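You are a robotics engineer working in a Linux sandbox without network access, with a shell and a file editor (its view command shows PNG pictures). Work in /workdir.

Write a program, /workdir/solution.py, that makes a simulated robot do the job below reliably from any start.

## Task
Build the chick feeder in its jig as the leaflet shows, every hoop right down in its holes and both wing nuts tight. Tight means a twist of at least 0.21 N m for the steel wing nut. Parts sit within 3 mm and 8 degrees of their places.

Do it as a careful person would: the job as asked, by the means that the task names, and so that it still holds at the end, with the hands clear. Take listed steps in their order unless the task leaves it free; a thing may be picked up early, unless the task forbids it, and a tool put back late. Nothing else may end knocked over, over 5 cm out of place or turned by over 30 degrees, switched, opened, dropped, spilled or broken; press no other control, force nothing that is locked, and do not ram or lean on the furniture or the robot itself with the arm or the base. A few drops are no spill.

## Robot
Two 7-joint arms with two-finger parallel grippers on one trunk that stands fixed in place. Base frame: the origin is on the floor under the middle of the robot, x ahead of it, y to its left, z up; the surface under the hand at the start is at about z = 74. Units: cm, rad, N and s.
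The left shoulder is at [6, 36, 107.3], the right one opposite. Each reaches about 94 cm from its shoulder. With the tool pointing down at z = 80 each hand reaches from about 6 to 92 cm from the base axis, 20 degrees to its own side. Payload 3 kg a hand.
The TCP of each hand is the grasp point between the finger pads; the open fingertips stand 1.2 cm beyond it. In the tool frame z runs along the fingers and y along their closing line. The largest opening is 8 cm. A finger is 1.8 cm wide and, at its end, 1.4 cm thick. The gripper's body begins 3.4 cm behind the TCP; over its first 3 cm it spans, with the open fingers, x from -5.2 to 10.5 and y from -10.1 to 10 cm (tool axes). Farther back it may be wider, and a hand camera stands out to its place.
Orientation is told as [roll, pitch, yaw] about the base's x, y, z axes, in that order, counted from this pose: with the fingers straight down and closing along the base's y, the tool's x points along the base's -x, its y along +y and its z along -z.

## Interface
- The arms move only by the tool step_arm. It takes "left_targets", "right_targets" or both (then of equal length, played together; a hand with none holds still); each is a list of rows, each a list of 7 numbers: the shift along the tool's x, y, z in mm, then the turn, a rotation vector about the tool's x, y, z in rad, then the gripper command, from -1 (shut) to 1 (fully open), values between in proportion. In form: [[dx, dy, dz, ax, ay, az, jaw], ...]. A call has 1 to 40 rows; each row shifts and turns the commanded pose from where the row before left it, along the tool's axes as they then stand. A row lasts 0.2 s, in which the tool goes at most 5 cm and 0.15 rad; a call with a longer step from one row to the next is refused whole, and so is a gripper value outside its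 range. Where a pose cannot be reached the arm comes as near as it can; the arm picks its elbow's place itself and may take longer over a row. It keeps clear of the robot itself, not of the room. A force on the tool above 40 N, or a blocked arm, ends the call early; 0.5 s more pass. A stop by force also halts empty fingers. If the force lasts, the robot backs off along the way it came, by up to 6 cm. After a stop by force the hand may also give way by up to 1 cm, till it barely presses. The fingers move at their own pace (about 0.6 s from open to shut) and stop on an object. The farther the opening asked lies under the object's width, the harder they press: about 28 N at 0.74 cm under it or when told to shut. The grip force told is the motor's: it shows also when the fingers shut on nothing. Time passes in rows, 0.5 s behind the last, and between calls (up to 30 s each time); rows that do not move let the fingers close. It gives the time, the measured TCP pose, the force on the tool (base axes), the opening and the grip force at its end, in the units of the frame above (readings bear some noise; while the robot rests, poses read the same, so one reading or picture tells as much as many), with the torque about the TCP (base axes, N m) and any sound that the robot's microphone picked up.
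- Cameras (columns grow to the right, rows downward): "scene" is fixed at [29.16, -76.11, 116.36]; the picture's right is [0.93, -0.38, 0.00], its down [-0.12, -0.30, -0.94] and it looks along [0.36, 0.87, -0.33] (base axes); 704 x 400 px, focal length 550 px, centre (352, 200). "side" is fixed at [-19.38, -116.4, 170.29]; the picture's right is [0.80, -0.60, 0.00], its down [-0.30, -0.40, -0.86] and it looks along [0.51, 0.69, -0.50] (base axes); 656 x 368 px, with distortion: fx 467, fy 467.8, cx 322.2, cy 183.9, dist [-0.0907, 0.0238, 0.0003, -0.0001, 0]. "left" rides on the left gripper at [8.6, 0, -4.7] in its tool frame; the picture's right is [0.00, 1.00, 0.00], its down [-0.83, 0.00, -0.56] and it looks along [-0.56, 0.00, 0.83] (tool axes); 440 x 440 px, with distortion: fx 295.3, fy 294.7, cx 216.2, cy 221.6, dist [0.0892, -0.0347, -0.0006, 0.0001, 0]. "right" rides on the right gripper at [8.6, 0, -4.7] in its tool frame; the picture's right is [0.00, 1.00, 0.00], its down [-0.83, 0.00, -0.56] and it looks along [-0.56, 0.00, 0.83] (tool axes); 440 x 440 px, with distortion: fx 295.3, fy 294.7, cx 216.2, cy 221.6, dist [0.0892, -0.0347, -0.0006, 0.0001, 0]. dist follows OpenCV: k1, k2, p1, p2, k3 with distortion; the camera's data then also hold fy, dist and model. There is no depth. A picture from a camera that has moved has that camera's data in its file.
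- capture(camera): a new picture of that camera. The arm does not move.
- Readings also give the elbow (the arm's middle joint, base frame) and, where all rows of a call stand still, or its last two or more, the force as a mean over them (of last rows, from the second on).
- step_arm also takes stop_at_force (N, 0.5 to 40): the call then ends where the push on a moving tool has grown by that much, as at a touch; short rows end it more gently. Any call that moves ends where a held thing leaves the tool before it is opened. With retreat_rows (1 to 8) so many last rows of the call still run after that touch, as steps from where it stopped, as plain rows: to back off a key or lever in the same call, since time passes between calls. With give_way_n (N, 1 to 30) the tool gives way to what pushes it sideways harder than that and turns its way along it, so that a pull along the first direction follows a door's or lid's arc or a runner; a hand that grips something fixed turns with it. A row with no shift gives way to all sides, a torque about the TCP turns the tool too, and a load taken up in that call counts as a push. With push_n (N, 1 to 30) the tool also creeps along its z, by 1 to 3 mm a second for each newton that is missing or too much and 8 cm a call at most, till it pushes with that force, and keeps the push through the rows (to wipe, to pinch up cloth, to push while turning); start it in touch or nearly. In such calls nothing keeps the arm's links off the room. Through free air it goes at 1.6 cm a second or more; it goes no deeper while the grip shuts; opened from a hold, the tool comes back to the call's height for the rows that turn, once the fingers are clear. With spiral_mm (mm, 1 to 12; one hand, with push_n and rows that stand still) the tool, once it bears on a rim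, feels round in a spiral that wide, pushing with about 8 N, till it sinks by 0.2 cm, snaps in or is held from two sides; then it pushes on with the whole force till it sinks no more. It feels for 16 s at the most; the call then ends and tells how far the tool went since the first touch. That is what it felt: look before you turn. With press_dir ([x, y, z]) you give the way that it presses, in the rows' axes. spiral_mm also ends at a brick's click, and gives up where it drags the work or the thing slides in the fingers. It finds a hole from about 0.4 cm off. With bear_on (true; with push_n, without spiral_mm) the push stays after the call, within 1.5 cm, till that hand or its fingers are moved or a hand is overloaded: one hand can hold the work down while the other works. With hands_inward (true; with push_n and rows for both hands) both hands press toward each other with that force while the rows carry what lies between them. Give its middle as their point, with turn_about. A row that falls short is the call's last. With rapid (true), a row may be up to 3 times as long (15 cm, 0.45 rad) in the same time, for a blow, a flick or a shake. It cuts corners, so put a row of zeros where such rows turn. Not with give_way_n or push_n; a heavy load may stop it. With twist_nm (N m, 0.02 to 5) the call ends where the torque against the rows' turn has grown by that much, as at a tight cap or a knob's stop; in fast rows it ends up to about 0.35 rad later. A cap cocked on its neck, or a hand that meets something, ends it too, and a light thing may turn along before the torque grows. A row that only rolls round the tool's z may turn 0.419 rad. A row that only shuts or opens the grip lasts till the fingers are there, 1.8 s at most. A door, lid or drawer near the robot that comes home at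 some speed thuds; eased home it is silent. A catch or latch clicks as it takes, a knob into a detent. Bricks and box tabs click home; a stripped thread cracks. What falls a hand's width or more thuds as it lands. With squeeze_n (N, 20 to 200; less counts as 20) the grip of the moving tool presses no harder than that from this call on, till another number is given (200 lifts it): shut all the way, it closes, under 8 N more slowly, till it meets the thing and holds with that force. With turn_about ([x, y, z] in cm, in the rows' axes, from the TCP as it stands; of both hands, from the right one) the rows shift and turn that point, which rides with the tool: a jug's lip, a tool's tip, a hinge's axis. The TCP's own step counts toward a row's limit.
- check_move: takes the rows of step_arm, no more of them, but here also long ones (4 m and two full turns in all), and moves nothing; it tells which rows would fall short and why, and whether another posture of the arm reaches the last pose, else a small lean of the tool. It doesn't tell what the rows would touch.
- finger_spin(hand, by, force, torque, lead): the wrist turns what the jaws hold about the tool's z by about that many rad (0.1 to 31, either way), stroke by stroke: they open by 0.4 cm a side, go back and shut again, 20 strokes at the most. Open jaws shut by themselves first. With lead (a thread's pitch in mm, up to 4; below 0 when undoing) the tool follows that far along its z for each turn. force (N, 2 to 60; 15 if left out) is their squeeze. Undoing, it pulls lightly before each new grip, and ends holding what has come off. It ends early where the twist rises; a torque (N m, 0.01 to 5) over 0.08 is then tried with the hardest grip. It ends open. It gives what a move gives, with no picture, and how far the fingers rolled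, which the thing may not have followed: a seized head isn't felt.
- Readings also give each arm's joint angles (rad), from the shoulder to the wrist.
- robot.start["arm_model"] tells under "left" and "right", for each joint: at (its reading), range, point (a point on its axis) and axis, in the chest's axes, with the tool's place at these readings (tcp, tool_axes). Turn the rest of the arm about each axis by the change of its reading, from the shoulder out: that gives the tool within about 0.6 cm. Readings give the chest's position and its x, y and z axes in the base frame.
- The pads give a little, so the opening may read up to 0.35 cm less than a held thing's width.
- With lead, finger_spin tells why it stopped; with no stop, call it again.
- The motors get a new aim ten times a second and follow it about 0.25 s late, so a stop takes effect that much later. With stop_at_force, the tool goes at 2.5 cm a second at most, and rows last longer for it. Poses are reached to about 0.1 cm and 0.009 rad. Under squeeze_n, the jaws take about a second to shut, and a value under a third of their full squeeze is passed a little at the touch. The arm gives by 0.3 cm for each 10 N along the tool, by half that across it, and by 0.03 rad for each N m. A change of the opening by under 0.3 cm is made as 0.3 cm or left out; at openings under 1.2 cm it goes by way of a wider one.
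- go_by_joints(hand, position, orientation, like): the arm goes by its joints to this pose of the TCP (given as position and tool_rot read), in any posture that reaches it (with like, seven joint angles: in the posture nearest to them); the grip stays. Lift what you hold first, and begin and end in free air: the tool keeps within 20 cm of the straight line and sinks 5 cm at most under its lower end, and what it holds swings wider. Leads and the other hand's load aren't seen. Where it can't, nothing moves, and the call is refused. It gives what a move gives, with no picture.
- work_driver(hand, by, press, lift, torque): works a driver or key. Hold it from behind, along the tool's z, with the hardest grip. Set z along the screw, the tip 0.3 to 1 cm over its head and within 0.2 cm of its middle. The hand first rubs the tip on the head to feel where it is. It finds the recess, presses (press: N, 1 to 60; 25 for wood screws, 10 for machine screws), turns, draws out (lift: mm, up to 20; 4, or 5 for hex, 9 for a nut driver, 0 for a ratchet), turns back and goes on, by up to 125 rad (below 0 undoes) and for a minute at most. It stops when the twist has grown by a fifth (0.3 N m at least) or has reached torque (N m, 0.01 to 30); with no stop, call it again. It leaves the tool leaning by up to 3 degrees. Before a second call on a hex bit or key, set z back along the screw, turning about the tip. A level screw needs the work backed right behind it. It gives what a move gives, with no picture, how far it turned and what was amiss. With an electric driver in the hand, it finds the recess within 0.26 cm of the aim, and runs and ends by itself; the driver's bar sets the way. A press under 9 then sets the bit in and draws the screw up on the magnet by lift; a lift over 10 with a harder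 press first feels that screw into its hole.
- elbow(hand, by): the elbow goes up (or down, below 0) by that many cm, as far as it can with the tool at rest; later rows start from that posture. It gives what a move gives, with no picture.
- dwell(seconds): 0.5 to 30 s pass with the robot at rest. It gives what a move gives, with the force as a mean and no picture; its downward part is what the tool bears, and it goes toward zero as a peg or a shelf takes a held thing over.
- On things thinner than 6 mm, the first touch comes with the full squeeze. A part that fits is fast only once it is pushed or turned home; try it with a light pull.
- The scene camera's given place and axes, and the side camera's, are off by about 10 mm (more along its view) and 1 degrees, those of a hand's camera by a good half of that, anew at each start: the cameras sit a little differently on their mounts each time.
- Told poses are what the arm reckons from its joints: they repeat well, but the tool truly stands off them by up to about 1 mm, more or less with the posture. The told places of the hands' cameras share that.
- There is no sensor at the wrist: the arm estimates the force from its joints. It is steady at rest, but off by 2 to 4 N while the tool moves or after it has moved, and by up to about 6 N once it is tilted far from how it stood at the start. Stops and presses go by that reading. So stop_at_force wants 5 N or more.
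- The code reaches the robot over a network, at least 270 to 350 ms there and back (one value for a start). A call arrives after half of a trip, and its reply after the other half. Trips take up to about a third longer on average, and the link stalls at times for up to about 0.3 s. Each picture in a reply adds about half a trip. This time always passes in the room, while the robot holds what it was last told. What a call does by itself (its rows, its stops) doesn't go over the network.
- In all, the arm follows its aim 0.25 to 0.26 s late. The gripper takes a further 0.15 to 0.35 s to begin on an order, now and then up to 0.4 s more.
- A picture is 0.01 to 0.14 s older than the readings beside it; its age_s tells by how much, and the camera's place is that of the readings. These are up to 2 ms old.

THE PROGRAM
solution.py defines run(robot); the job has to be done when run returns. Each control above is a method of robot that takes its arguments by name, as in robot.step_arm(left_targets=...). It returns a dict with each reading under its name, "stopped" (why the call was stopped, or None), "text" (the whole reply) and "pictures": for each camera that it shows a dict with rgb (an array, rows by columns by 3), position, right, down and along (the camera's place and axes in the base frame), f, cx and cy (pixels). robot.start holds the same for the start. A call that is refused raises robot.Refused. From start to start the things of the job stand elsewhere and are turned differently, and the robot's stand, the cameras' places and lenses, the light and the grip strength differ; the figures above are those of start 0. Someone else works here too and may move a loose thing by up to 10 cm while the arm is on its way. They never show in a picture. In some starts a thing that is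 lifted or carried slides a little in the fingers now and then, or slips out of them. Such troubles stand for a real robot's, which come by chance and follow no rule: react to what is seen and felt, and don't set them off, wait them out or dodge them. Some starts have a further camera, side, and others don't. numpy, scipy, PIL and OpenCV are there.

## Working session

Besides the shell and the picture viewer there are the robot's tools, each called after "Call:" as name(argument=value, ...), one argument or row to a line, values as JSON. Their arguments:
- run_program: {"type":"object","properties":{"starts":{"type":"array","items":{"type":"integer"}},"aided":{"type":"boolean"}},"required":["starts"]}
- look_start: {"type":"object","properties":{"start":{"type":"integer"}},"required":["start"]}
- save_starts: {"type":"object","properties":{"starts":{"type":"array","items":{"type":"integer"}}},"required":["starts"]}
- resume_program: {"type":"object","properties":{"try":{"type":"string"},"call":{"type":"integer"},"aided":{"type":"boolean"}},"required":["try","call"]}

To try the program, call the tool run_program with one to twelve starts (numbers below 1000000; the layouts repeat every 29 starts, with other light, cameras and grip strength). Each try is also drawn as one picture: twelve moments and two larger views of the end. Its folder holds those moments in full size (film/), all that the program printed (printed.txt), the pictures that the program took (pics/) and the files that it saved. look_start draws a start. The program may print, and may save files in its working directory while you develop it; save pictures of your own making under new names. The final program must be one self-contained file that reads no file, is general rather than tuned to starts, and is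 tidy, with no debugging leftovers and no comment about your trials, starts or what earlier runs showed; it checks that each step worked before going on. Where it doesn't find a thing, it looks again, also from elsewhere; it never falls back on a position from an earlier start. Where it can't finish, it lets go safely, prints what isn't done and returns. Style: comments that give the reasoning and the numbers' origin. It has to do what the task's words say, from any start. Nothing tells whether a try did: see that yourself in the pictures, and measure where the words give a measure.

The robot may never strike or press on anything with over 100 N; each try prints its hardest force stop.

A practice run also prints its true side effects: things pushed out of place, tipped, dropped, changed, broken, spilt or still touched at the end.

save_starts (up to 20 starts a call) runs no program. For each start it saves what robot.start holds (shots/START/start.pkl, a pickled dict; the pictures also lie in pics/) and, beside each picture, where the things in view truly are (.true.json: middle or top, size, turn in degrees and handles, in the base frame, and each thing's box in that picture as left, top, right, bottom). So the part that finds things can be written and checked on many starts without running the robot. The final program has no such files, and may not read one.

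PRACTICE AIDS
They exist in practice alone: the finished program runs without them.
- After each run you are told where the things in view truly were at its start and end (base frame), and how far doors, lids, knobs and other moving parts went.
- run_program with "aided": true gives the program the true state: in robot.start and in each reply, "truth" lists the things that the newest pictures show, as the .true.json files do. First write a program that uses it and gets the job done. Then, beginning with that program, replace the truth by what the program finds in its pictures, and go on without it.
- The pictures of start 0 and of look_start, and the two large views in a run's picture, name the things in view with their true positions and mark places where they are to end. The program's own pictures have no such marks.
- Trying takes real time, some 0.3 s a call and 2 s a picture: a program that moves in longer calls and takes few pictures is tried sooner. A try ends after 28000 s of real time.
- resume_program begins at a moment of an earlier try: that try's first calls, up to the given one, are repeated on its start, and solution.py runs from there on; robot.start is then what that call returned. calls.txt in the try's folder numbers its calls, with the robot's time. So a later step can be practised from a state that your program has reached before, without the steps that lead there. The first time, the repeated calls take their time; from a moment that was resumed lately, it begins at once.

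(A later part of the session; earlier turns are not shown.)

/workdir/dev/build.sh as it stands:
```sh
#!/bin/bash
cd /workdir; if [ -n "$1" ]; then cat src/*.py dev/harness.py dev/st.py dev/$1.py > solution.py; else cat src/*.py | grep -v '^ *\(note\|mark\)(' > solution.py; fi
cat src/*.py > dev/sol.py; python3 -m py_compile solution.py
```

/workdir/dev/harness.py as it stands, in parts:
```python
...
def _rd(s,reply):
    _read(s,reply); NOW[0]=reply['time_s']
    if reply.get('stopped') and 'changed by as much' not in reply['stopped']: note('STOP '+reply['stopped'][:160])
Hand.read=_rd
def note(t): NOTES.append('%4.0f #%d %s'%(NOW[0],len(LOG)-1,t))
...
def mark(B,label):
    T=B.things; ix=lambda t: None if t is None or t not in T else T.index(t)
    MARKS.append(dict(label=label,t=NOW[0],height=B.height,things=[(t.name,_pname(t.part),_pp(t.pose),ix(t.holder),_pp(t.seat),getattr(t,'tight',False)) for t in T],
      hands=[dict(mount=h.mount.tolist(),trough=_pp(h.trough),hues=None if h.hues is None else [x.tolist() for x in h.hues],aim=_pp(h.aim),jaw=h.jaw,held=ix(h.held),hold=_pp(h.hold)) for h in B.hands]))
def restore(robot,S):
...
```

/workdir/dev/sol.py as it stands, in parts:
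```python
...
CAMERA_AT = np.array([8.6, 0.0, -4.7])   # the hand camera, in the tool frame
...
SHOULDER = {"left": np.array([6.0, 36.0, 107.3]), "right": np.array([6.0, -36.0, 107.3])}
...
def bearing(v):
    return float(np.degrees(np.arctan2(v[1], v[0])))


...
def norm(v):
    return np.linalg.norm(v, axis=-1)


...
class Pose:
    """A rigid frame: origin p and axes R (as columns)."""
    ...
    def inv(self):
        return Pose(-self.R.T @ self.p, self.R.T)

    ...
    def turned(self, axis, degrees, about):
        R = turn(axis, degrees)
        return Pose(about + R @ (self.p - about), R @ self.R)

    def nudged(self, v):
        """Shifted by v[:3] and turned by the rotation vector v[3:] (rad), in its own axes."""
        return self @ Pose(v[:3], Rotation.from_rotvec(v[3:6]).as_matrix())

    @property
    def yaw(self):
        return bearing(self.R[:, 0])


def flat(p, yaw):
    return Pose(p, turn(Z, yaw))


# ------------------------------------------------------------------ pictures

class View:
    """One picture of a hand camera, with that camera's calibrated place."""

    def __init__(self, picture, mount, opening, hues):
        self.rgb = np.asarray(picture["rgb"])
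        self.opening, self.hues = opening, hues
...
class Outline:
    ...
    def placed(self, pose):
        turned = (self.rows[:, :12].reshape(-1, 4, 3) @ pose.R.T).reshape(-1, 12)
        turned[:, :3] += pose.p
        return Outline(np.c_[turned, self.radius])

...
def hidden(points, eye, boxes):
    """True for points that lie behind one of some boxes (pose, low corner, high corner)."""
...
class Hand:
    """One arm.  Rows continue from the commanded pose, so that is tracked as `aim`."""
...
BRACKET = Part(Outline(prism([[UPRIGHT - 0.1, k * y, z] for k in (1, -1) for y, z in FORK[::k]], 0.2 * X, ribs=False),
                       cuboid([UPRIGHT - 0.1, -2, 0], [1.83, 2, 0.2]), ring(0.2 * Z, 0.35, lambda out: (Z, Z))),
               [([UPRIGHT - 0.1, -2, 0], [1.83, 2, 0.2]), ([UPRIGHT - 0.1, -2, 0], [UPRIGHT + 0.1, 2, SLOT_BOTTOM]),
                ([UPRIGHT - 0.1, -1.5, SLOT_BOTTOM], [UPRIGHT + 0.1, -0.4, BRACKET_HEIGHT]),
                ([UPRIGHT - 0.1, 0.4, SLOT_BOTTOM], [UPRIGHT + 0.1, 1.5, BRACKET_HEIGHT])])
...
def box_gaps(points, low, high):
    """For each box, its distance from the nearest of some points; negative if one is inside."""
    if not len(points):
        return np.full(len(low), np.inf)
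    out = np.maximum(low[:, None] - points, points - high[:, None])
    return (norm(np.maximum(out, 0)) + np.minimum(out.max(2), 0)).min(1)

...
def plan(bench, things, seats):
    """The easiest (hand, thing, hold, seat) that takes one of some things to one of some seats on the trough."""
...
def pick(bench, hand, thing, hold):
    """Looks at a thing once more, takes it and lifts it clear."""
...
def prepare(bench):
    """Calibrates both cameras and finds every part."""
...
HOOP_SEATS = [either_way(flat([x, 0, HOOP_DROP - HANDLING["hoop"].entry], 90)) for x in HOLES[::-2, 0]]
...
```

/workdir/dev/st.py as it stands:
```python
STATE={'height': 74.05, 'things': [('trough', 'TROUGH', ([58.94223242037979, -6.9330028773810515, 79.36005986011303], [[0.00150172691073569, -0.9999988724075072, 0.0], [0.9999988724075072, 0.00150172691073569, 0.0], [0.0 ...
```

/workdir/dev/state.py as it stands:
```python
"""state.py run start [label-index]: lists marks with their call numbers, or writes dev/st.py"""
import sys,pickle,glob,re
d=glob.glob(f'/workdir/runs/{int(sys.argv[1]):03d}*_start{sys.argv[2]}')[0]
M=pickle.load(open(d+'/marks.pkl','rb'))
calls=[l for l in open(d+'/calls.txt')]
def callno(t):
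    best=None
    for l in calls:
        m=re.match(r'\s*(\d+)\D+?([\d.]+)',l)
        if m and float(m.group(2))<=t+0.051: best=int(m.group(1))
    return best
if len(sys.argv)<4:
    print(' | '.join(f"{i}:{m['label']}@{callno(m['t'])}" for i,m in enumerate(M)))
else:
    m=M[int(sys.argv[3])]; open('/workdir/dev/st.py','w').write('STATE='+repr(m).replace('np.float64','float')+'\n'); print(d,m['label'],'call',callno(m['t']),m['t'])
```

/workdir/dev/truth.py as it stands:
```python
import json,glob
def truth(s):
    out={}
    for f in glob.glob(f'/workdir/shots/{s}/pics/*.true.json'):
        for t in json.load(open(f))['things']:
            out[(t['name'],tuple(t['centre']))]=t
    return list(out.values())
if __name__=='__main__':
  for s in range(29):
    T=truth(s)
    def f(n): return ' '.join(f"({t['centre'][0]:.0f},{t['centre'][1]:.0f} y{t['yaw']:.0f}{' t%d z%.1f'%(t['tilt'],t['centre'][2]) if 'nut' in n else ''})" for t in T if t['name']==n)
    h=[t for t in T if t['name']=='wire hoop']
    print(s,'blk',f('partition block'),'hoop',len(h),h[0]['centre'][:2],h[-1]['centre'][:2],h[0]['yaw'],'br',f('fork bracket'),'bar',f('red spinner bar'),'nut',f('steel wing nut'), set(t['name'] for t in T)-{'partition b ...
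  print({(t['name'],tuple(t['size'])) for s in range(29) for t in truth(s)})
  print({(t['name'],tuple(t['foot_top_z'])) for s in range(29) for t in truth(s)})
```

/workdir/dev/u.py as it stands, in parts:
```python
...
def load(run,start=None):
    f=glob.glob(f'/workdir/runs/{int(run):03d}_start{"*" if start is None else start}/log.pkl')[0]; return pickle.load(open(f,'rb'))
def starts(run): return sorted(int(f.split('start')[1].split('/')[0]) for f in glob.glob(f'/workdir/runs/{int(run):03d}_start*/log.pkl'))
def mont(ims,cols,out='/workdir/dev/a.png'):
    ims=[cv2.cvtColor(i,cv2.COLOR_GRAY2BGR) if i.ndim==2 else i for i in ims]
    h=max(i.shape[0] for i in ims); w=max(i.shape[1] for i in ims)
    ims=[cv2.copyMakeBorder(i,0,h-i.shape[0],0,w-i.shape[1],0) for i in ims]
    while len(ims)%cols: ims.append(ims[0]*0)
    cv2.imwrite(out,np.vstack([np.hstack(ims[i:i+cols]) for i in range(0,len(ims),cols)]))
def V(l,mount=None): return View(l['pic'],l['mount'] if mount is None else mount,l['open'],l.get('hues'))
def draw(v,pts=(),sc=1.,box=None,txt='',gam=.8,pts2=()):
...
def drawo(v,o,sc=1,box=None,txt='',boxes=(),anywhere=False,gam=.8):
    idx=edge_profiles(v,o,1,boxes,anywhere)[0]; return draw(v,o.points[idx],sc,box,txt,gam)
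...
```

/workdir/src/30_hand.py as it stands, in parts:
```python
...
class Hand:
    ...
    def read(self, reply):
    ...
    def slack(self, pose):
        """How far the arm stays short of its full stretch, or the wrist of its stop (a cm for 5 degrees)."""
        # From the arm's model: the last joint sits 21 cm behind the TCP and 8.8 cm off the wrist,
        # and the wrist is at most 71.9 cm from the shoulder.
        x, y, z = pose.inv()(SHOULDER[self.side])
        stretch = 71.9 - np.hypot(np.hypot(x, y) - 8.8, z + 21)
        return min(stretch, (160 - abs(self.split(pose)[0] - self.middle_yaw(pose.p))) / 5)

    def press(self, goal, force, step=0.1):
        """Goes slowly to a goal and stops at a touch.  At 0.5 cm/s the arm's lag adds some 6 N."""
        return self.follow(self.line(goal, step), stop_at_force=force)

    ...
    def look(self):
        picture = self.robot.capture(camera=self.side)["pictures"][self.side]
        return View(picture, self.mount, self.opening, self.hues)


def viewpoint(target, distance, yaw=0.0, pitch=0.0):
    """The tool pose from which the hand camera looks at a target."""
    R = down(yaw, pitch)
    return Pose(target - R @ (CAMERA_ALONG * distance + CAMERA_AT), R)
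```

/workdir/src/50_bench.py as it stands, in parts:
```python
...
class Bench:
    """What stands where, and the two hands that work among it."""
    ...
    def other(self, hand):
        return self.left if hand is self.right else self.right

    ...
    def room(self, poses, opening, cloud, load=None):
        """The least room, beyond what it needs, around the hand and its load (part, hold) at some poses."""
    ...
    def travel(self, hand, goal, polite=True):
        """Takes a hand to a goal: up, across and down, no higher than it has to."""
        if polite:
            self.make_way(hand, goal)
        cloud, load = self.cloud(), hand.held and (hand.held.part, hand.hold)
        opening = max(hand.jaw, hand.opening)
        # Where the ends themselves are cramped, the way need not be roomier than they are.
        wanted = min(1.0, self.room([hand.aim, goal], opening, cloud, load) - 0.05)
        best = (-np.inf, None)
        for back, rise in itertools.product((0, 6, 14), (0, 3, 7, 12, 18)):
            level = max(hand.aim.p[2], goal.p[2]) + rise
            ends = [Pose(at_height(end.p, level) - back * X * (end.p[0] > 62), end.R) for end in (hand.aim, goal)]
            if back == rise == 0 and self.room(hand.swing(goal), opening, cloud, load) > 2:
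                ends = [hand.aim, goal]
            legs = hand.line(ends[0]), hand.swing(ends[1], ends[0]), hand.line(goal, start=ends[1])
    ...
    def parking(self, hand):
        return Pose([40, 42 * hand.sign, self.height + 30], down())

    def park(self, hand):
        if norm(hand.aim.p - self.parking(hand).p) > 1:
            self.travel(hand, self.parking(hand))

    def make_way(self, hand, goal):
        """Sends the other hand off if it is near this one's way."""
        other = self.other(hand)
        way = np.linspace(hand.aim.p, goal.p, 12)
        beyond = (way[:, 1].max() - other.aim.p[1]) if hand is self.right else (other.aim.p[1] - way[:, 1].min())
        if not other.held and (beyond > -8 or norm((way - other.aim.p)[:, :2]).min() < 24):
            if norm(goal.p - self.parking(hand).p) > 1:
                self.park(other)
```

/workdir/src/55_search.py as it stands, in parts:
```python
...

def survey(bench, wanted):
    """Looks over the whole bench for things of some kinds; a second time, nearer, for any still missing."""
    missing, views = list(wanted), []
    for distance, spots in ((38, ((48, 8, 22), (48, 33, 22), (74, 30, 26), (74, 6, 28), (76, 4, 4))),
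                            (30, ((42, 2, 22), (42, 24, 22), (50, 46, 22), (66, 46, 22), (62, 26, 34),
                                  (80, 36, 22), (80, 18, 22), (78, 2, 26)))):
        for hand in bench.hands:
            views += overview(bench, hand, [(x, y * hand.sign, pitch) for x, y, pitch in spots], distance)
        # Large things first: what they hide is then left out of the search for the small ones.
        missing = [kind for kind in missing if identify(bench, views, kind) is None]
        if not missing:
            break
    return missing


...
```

```bash
cd /workdir; sed -n '/ 63[0-9]\.[0-9] s/,/ 64[4-9]\.[0-9] s/p' runs/017_start7/calls.txt | cut -c1-150; echo; sed -n '/ 48[0-9]\.[0-9] s/,/ 49[0-9]\.[0-9] s/p' runs/017_start6/calls.txt | cut -c1-200; grep -h "leaflet\|rack" runs/017_start6/notes.txt | head -2; sed -n '/ 53[0-9] #/,/ 588 #/p' runs/017_start7/notes.txt | grep -v trough | cut -c1-120; cd dev; cat > t.py <<'E'
from u import *
L=load(17,7); ims=[]
for i in (77,78,79,80,82,90,91):
    l=L[i]; v=V(l); print(i,l['t'],l['p'],l['open'],[(t['centre'],t['tilt']) for t in l['truth'] if t['name'][-3:] in ('ket','bar')])
    if l['hold'] and i<83: ims.append(drawo(v,BRACKET.outline.placed(Pose(l['p'],l['R'])@Pose(*l['hold'][1:])),.9,None,str(i)))
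L=load(17,6)
for i in (72,73): ims.append(draw(V(L[i]),[],.9,None,'s6 %d'%i))
mont(ims,3)
E
python3 t.py
```

```text
366 630.2 s step_arm
367 630.5 s capture
368 631.9 s step_arm
369 634.1 s step_arm
370 635.6 s step_arm
371 637.0 s step_arm
372 637.4 s capture
373 639.1 s step_arm
374 641.0 s step_arm
375 642.7 s step_arm
376 646.0 s step_arm

276 480.6 s step_arm
277 480.9 s capture
278 482.5 s step_arm
279 482.8 s capture
280 484.2 s step_arm
281 485.4 s step_arm
282 489.1 s step_arm
283 492.4 s step_arm
  94 #24 leaflet [ 84.46  -15.051  73.981] -86.9
  94 #24 rack [72.862  8.395 73.981] 101.8
 531 #76 resight bracket 0.94 237 moved [-0.14 -0.15  0.  ] 1.0
 539 #77 resight bracket 0.93 232 moved [0.   0.01 0.  ] 0.1
 549 #78 hold bracket 0.56 [-0.   -0.94 -0.84] [-3.5  0.  -0.1]
 554 #79 hold bracket 0.61 [-0.05  0.8   0.08] [3.5 0.2 0.1]
 560 #79 probe [0. 0. 0.] True -0.16 F [-0.8  1.1  1. ]
 561 #80 hold bracket 0.96 [-0.07  0.45  0.18] [ 1.2  0.4 -0.1]
 566 #80 probe [0. 0. 0.] True -0.33 F [-0.5  0.6  0.9]
 567 #81 hold bracket 0.95 [-0.14  0.2   0.33] [1.2 0.7 0.1]
 574 #81 probe [0.09 0.   0.  ] True -0.67 F [-0.3  0.1  1.6]
 575 #82 hold bracket 0.92 [ 0.26 -0.31 -0.57] [-1.9 -1.4 -0.2]
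 578 #83 hold bracket 0.90 [ 0.03 -0.08 -0.19] [-1.4 -0.2  0.1]
 584 #83 probe [0.045 0.078 0.   ] False 0.42 F [ 0.5 -0.3  0. ]
 587 #83 home False -0.09 F [-0.3 -1.5  5.5]
 591 #83 plan bracket right [ 58.2 -42.7  74.3] pitch 0 yaw -5
 597 #85 resight bracket 0.94 234 moved [-0.12  0.05  0.  ] 0.5
 606 #86 resight bracket 0.91 234 moved [-0.01 -0.01  0.  ] 0.1
 614 #87 hold bracket 0.90 [-0.02 -0.07 -0.02] [-0.2  0.1 -0.1]
 618 #87 probe [0. 0. 0.] False 0.39 F [0.3 0.2 0.7]
 621 #87 home False -0.12 F [-0.6  0.8  2.1]
 625 #87 plan bar right [ 70.2 -33.2  75.1] pitch 0 yaw -0
 630 #89 resight bar 0.99 172 moved [-0.21 -0.03  0.  ] 0.0
 637 #90 resight bar 0.96 96 moved [ 0.01 -0.    0.  ] 0.0
 643 #90 STOP stopped in row 4 (right hand): the held thing left the tool; the commanded pose is now the measured one
 646 #91 hold bar 0.62 [-0.06 -0.    0.44] [-0.  -0.4 -0.1]
 650 #92 hold bar 0.67 [-0.04 -0.    0.37] [ 0.   0.8 -0.1]
 652 #93 hold bar 0.65 [-0.03  0.   -0.26] [0.1 1.2 0.1]
 658 #93 probe [0. 0. 0.] False 0.37 F [-0.9 -0.5  0.9]
 661 #93 home False -0.18 F [-2.1  0.1  1.1]
 665 #94 [('ition', 0), ('ition', 0), (' hoop', 1), (' hoop', 2), (' hoop', 1), (' hoop', 1), (' hoop', 1), (' hoop', 2)
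 665 #95 [('ition', 0), ('ition', 0), (' hoop', 1), (' hoop', 2), (' hoop', 1), (' hoop', 1), (' hoop', 1), (' hoop', 2)
77 539.0 [ 51.31 -25.85  84.43] 4.01 [([58.1, -41.4, 80.2], 0), ([48.4, -24.9, 80.2], 0), ([70.0, -33.2, 74.8], 0)]
78 548.7 [59.09  5.84 88.7 ] 0.19 [([58.1, -41.4, 80.2], 0), ([59.0, 8.8, 83.4], 0), ([70.0, -33.2, 74.8], 0)]
79 554.2 [58.82  5.41 88.96] 0.19 [([58.1, -41.4, 80.2], 0), ([58.4, 8.3, 83.7], 4), ([70.0, -33.2, 74.8], 0)]
80 561.4 [58.95  5.42 89.18] 0.19 [([58.1, -41.4, 80.2], 0), ([58.8, 8.3, 83.9], 0), ([70.0, -33.2, 74.8], 0)]
82 574.7 [59.01  5.57 88.58] 0.19 [([58.1, -41.4, 80.2], 0), ([59.1, 8.6, 83.4], 2), ([70.0, -33.2, 74.8], 0)]
90 637.0 [ 65.49 -33.2   75.89] 2.98 [([59.0, -22.3, 81.7], 0), ([58.9, 8.4, 81.7], 0), ([70.0, -33.2, 74.8], 0)]
91 646.0 [ 58.96 -11.47  90.84] 0.0 [([59.0, -22.3, 81.7], 0), ([58.9, 8.4, 81.7], 0), ([70.0, -33.2, 74.8], 0)]
```

View /workdir/dev/a.png

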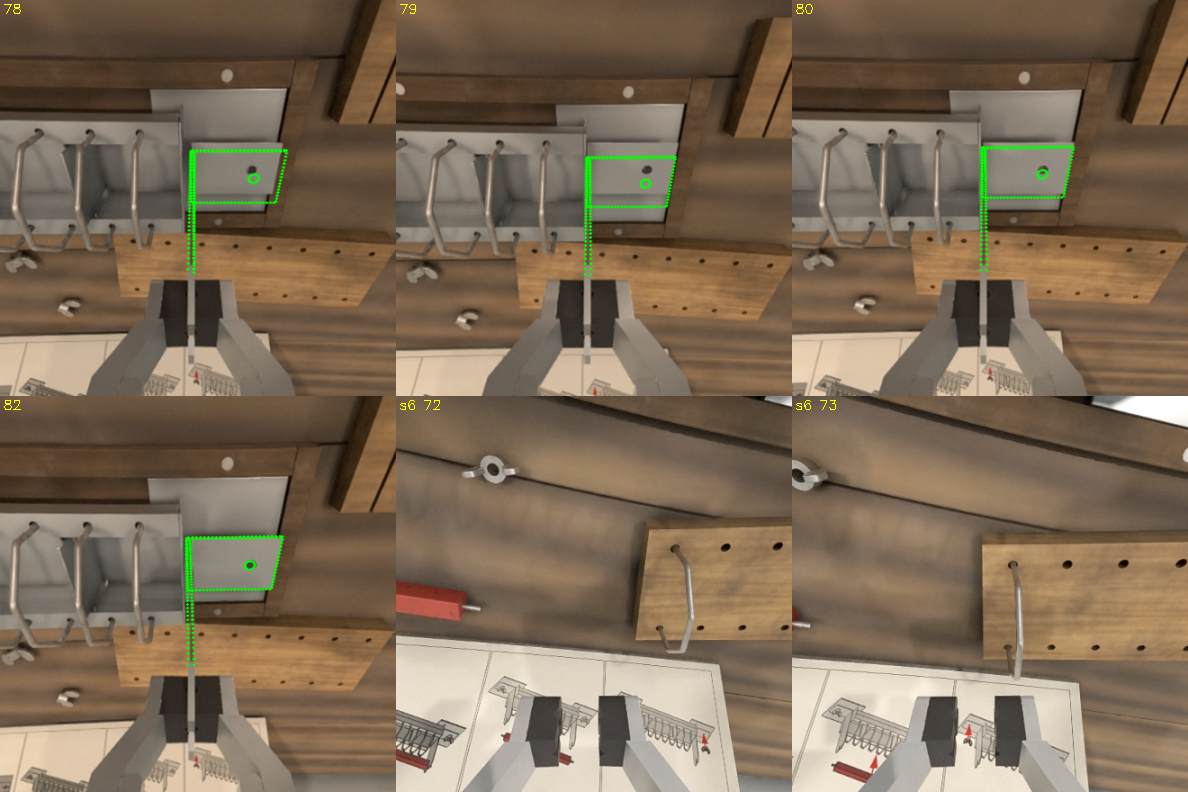

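```bash
cd /workdir; sed -i "s/if reply.get('stopped') and 'changed by as much' not in reply\['stopped'\]: note('STOP '+reply\['stopped'\]\[:160\])/if reply.get('stopped'): note('STOP '+reply['stopped'][:110]+' %s F%s'%(s.pose.p,s.force))/" dev/harness.py; python3 dev/state.py 17 6; python3 dev/state.py 17 6 9; cat > dev/e12.py <<'E'
def main(robot):
    B=restore(robot,STATE)
    t=[t for t in B.things if t.name=='hoop' and t.seat is None]
    hand, thing, hold, seat = plan(B,t,HOOP_SEATS[-1])
    f=Hand.follow
    def g(s,path,**o):
        r=f(s,path,**o); print(s.side,len(path),o,r,s.pose.p,path[-1].p,s.force,s.joints,s.reply['time_s']); return r
    Hand.follow=g
    try: pick(B,hand,thing,hold)
    except Mishap as e: print(e)
    print(B.left.pose.p)
E
dev/build.sh e12
```

```text
0:partition@54 | 1:partition@78 | 2:hoop@99 | 3:hoop@123 | 4:hoop@147 | 5:hoop@176 | 6:hoop@200 | 7:hoop@224 | 8:hoop@249 | 9:hoop@274 | 10:hoop@285 | 11:hoop@297 | 12:hoop@309 | 13:hoop@321 | 14:hoop@333
/workdir/runs/017_start6 hoop call 274 473.2
```

Call:
resume_program(
  try="runs/017_start6",
  call=274,
  aided=true,
)

```text
start 6: the program ran to its end; ended at 485 s after 7 calls; force stops 0; side effects: none; picture: runs/018_start6/film.png
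truly, at the start (base frame, cm): trough partition middle [54.1, 24.3, 77.2], turned -82.0 degrees; trough partition middle [54.7, 20.4, 77.2], turned -82.0 degrees; wire hoop middle [70.7, 19.4, 77.5], turned -78.0 degrees; wire hoop middle [71.4, 16.1, 77.5], turned -78.0 degrees; wire hoop middle [72.0, 13.0, 77.5], turned -78.0 degrees; wire hoop middle [72.7, 9.9, 77.5], turned -78.0 degrees; wire hoop middle [73.3, 6.7, 77.5], turned -78.0 degrees; wire hoop middle [74.0, 3.7, 77.5], turned -78.0 degrees; wire hoop middle [74.6, 0.5, 77.5], turned -78.0 degrees; wire hoop middle [75.3, -2.6, 77.5], turned -78.0 degrees; fork bracket middle [69.7, -38.3, 80.2], turned 76.0 degrees; fork bracket middle [50.1, -39.2, 80.2], turned 22.0 degrees; red spinner bar middle [79.9, -29.4, 74.8], turned -91.0 degrees; steel wing nut middle [69.7, -15.0, 75.0], turned -74.0 degrees; steel wing nut middle [72.7, -23.8, 74.7], turned -96.0 degrees; partition block middle [54.4, 22.3, 75.0], turned -82.0 degrees
truly, at the end (base frame, cm): trough partition middle [59.1, -6.4, 78.1], turned -90.0 degrees; trough partition middle [59.0, -17.6, 78.1], turned -90.0 degrees; wire hoop middle [59.0, -2.1, 80.9], turned -90.0 degrees; wire hoop middle [59.1, -4.9, 80.9], turned -90.0 degrees; wire hoop middle [59.0, -7.7, 80.9], turned -89.0 degrees; wire hoop middle [59.0, -10.5, 80.9], turned -90.0 degrees; wire hoop middle [59.0, -13.3, 80.9], turned -90.0 degrees; wire hoop middle [59.1, -16.1, 80.9], turned -90.0 degrees; wire hoop middle [59.1, -18.9, 80.9], turned -90.0 degrees; wire hoop middle [75.3, -2.5, 77.5], turned -78.0 degrees; fork bracket middle [69.7, -38.3, 80.2], turned 76.0 degrees; fork bracket middle [50.1, -39.2, 80.2], turned 22.0 degrees; red spinner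 bar middle [79.9, -29.4, 74.8], turned -91.0 degrees; steel wing nut middle [69.7, -15.0, 75.0], turned -74.0 degrees; steel wing nut middle [72.7, -23.8, 74.7], turned -96.0 degrees; hoop block middle [73.0, 8.4, 74.9], turned -78.0 degrees
left 17 {} None [ 40.03  42.   104.07] [ 40.     42.    103.981] [-0.4 -1.5  1.3] [-0.197 -0.606  0.019  2.731  0.019  1.014 -0.195] 477.5
right 9 {} None [75.11 -8.79 86.76] [74.958 -8.646 86.811] [ 0.4 -2.5  0.4] [ 2.862 -1.206 -2.049  1.257 -1.049  1.271  0.609] 480.6
right 2 {} out of reach [74.15 -4.8  84.81] [73.75  -2.769 83.811] [ 0.4 -2.3 -1.3] [ 2.857 -1.604 -1.571  1.19  -1.597  1.557  0.705] 482.6
right 1 {} out of reach [74.16 -4.78 84.74] [74.034 -2.765 83.811] [-0.2 -2.1 -0.8] [ 2.859 -1.625 -1.546  1.189 -1.623  1.573  0.703] 484.3
right 1 {} out of reach [74.17 -4.79 84.76] [73.75  -2.769 83.811] [-0.2 -2.  -0.7] [ 2.859 -1.623 -1.546  1.189 -1.623  1.573  0.703] 485.3
the hand met something on its way to the hoop
[ 40.03  42.   104.07]
```

```bash
cd /workdir/dev; cat > t.py <<'E'
from u import *
L=load(17,6)
last=None
for i,l in enumerate(L[:75]):
    if l['side']=='right' and (last is None or np.abs(l['q']-last).max()>.5): print(i,l['tag'][:6],np.round(l['p']),np.round(l['q'],1)); last=l['q']
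for s in starts(17):
    L=load(17,s)
    for side in('left','right'):
        q=np.array([l['q'] for l in L if l['side']==side]); print(s,side[0],np.round(q.min(0),1),np.round(q.max(0),1))
m=pickle.load(open('/workdir/shots/0/start.pkl','rb'))['arm_model']['right']; print(m)
E
python3 t.py
```

```text
0 find_t [ 58.  -7. 104.] [0.3 0.3 0.2 1.7 0.1 1.4 0.5]
1 calibr [ 58. -10.  95.] [0.3 0.2 0.1 2.1 0.2 0.8 1.5]
2 calibr [ 59. -12.  92.] [0.2 0.4 0.2 1.9 0.  1.1 0.4]
6 calibr [ 59. -13.  95.] [ 0.2  0.3  0.3  1.9 -0.3  1.1 -0.7]
7 calibr [ 59. -12.  96.] [ 0.1  0.2  0.3  2.2 -0.6  0.7 -1.5]
20 overvi [ 46.  -8. 104.] [0.  0.1 0.5 2.1 0.2 1.4 0.5]
22 overvi [ 72. -30. 104.] [-0.1  0.8  0.3  0.9 -0.1  1.9  0.2]
24 overvi [ 65.  -4. 101.] [ 0.2  0.5  0.3  1.6 -0.1  1.2  0.6]
29 measur [ 52. -15.  90.] [-0.3  0.1  0.8  2.5  0.9  0.1 -1.3]
34 measur [ 52. -26.  90.] [ 1.8 -0.3 -1.7  2.7  0.1  0.1 -1. ]
39 measur [ 52. -11.  93.] [ 1.4  0.1 -0.8  2.5  1.   0.3 -1.2]
56 measur [ 52. -19.  93.] [ 1.8 -0.2 -1.4  2.6  0.6  0.2 -1.1]
72 pick [75. -9. 87.] [ 2.9 -1.2 -2.   1.3 -1.1  1.3  0.6]
73 pick [74. -5. 85.] [ 2.9 -1.6 -1.6  1.2 -1.6  1.5  0.7]
1 l [-0.1 -0.6 -0.   0.6 -0.8  0.2 -1.2] [0.7 1.2 0.6 2.7 0.2 1.9 2. ]
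1 r [-1.8 -0.3 -1.7  0.9 -0.8  0.1 -1.5] [1.8 1.2 1.7 2.7 0.9 1.9 1.8]
4 l [-0.5 -0.6  0.1  0.9 -0.8  0.2 -1.3] [0.3 0.9 0.7 2.7 0.2 1.9 1.7]
4 r [-0.  -0.2 -0.6  0.9 -0.6  0.1 -2.8] [1.  1.1 0.4 2.5 1.  1.9 1.7]
6 l [-0.4 -0.6  0.2  0.5 -0.9  0.4 -1.2] [0.7 1.2 0.7 2.7 0.2 1.9 2. ]
6 r [-0.3 -1.6 -2.   0.9 -1.6  0.1 -1.5] [2.9 0.8 0.8 2.7 1.  1.9 1.5]
7 l [-0.3 -0.6  0.1  1.  -0.9  0.2 -1.2] [0.5 1.  0.7 2.7 0.2 1.8 1.9]
7 r [-0.9 -0.2  0.   1.  -0.6  0.1 -1.5] [0.5 1.  1.3 2.6 0.9 1.8 1.6]
10 l [-0.4 -0.6  0.1  0.9 -0.8  0.4 -1.3] [0.3 1.1 0.7 2.7 0.2 1.9 1.7]
10 r [-0.1 -0.2 -0.6  0.9 -0.6  0.1 -1.4] [1.1 0.9 0.4 2.8 1.  1.9 1.7]
11 l [-0.2 -0.6 -0.   0.5 -0.9  0.2 -1.2] [0.7 1.2 0.7 2.7 0.2 1.9 2. ]
11 r [-0.3 -0.3 -1.7  0.9 -0.6  0.1 -2.2] [1.8 1.2 0.7 2.7 0.9 1.9 1.5]
13 l [-0.3 -0.6  0.1  0.9 -0.8  0.3 -1.3] [0.5 1.  0.7 2.7 0.2 1.9 1.8]
13 r [-2.6 -1.2  0.1  0.9 -0.6  0.1 -2.4] [0.5 0.8 2.5 2.8 1.  2.  1.7]
15 l [-0.5 -0.6  0.2  0.9 -0.8  0.3 -1.3] [0.3 1.  0.7 2.7 0.2 1.9 1.7]
15 r [-0.1 -0.3 -0.8  0.9 -0.6  0.1 -1.9] [1.1 1.1 0.4 2.7 1.  1.9 1.7]
{'at': [0.29182, -0.22096, 0.12723, 2.26509, 0.03299, 1.09746, 0.40212], 'range': [[-2.86234, 2.86234], [-1.72788, 1.72788], [-2.86234, 2.86234], [0.10472, 3.03687], [-2.86234, 2.86234], [-0.57596, 3.12414], [-3.64774, 2.07694]], 'point': [[6.0, -36.0, 0.0], [6.0, -36.0, 0.0], [-0.63, -37.99, 30.83], [6.71, -34.69, 32.63], [41.51, -19.63, 22.4], [41.51, -19.63, 22.4], [49.6, -16.19, 11.69]], 'axis': [[0.0, 0.0, 1.0], [-0.2877, 0.9577, 0.0], [-0.2099, -0.0631, 0.9757], [-0.4039, 0.9144, -0.0278], [0.8186, 0.3477, -0.4572], [-0.3902, 0.9207, 0.0016], [-0.002, 0.0009, -1.0]], 'slides': [False, False, False, False, False, False, False], 'tcp': [49.58, -16.18, 1.69], 'tool_axes': [[-1.0, 0.0013, 0.002], [0.0013, 1.0, 0.0009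], [-0.002, 0.0009, -1.0]]}
```

```bash
cd /workdir
python3 - <<'E'
def sub(f,a,b,c=1):
    s=open(f).read(); assert a in s,(f,a); open(f,'w').write(s.replace(a,b,c))
sub('src/50_bench.py','''        if polite:
            self.make_way(hand, goal)
''','''        if polite:
            self.make_way(hand, goal)
            if hand.twisted and not hand.held:
                self.park(hand)
''')
sub('src/50_bench.py','''            self.travel(hand, self.parking(hand))
''','''            self.travel(hand, self.parking(hand), polite=False)
        if hand.twisted and not hand.held:
            hand.untwist()
''')
sub('src/50_bench.py','''            if norm(goal.p - self.parking(hand).p) > 1:
                self.park(other)
''','''            self.park(other)
''')
sub('src/30_hand.py','''    def press(self''','''    @property
    def twisted(self):
        """With the wrist near the shoulder's axis, the first and third joints wind up against each other."""
        return abs(self.joints[2]) > 1.0

    def untwist(self):
        """Back to the posture with the elbow straight up; for free air only."""
        like = [float(np.radians(bearing(self.pose.p - SHOULDER[self.side]))), -0.3, 0.0, 2.5, 0.0, 1.0, 0.0]
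        try:
            self.read(self.robot.go_by_joints(hand=self.side, position=self.reply[self.side + "_position"],
                                              orientation=self.reply[self.side + "_tool_rot"], like=like))
        except self.robot.Refused as refusal:
            print(f"the {self.side} arm keeps its posture: {refusal}")
        self.aim = self.pose

    def press(self''')
sub('src/55_search.py','def survey(','''def close_looks(bench, hand, target, count=2, nearest=15.0):
    """Pictures of a spot from as near as there is room, from sides well apart."""
    cloud, blockers, options = bench.cloud(), bench.blockers(), []
    for distance, yaw, pitch in itertools.product(nearest + np.array([0, 4, 8, 13]), range(-120, 121, 30), (-10, 5, 20, 35)):
        pose = viewpoint(target, distance, yaw, pitch)
        eye = pose(CAMERA_AT)
        if hand.slack(pose) > 1.5 and pose.p[2] > target[2] + 3:
            options.append((distance + abs(yaw) / 30 + abs(pitch - 5) / 10, pose, (eye - target) / distance))
    around = target + [[0, 0, 0.5], [1.2, 0, 0], [-1.2, 0, 0], [0, 1.2, 0], [0, -1.2, 0]]
    blockers = [(pose, low, high) for pose, low, high in blockers if box_gaps(pose.inv()([target]), low[None], high[None])[0] > 0.1]
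    views, taken = [], []
    for _, pose, way in sorted(options, key=lambda option: option[0]):
        if (all(way @ other < np.cos(np.radians(32)) for other in taken) and not hidden(around, pose(CAMERA_AT), blockers).any()
                and bench.room([pose], 8, cloud) > 0.8):
            hand.jaw = 8.0
            bench.travel(hand, pose)
            views.append(hand.look())
            taken.append(way)
            if len(views) == count:
                break
    return views


def survey(''')
E
cat > dev/e13.py <<'E'
def main(robot):
    B=Bench(robot); print('missing',prepare(B))
    for k,t in enumerate([t for t in B.things if t.name=='nut']):
        h=B.left if t.pose.p[1]>0 else B.right
        TAG[0]='nut%d'%k; n=len(close_looks(B,h,t.pose.p+.7*Z,3)); note(f'nut {k} {n} {t.pose.p.tolist()}'); TAG[0]=''
    mark(B,'end')
    h=B.right; B.park(h); print(h.joints); h.untwist(); print(h.joints,h.pose.p)
E
dev/build.sh e13; cd dev; python3 -c "
from truth import *
import collections
print(collections.Counter((t['tilt'],t['centre'][2],tuple(t['foot_top_z'])) for s in range(29) for t in truth(s) if 'nut' in t['name']))
print([s for s in range(29) if any('nut' in t['name'] and t['tilt']<80 for t in truth(s))]); print([t for t in truth(0) if 'nut' in t['name']])"
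```

```text
Counter({(90, 74.7, (74.0, 75.4)): 54, (0, 75.0, (74.0, 76.0)): 4})
[0, 2, 6, 18]
[{'name': 'steel wing nut', 'centre': [72.2, -2.3, 75.0], 'size': [3.1, 1.4, 2.0], 'yaw': -84.0, 'tilt': 0, 'foot_top_z': [74.0, 76.0]}, {'name': 'steel wing nut', 'centre': [71.8, -13.7, 74.7], 'size': [3.1, 1.4, 2.0], 'yaw': 79.0, 'tilt': 90, 'foot_top_z': [74.0, 75.4]}]
```

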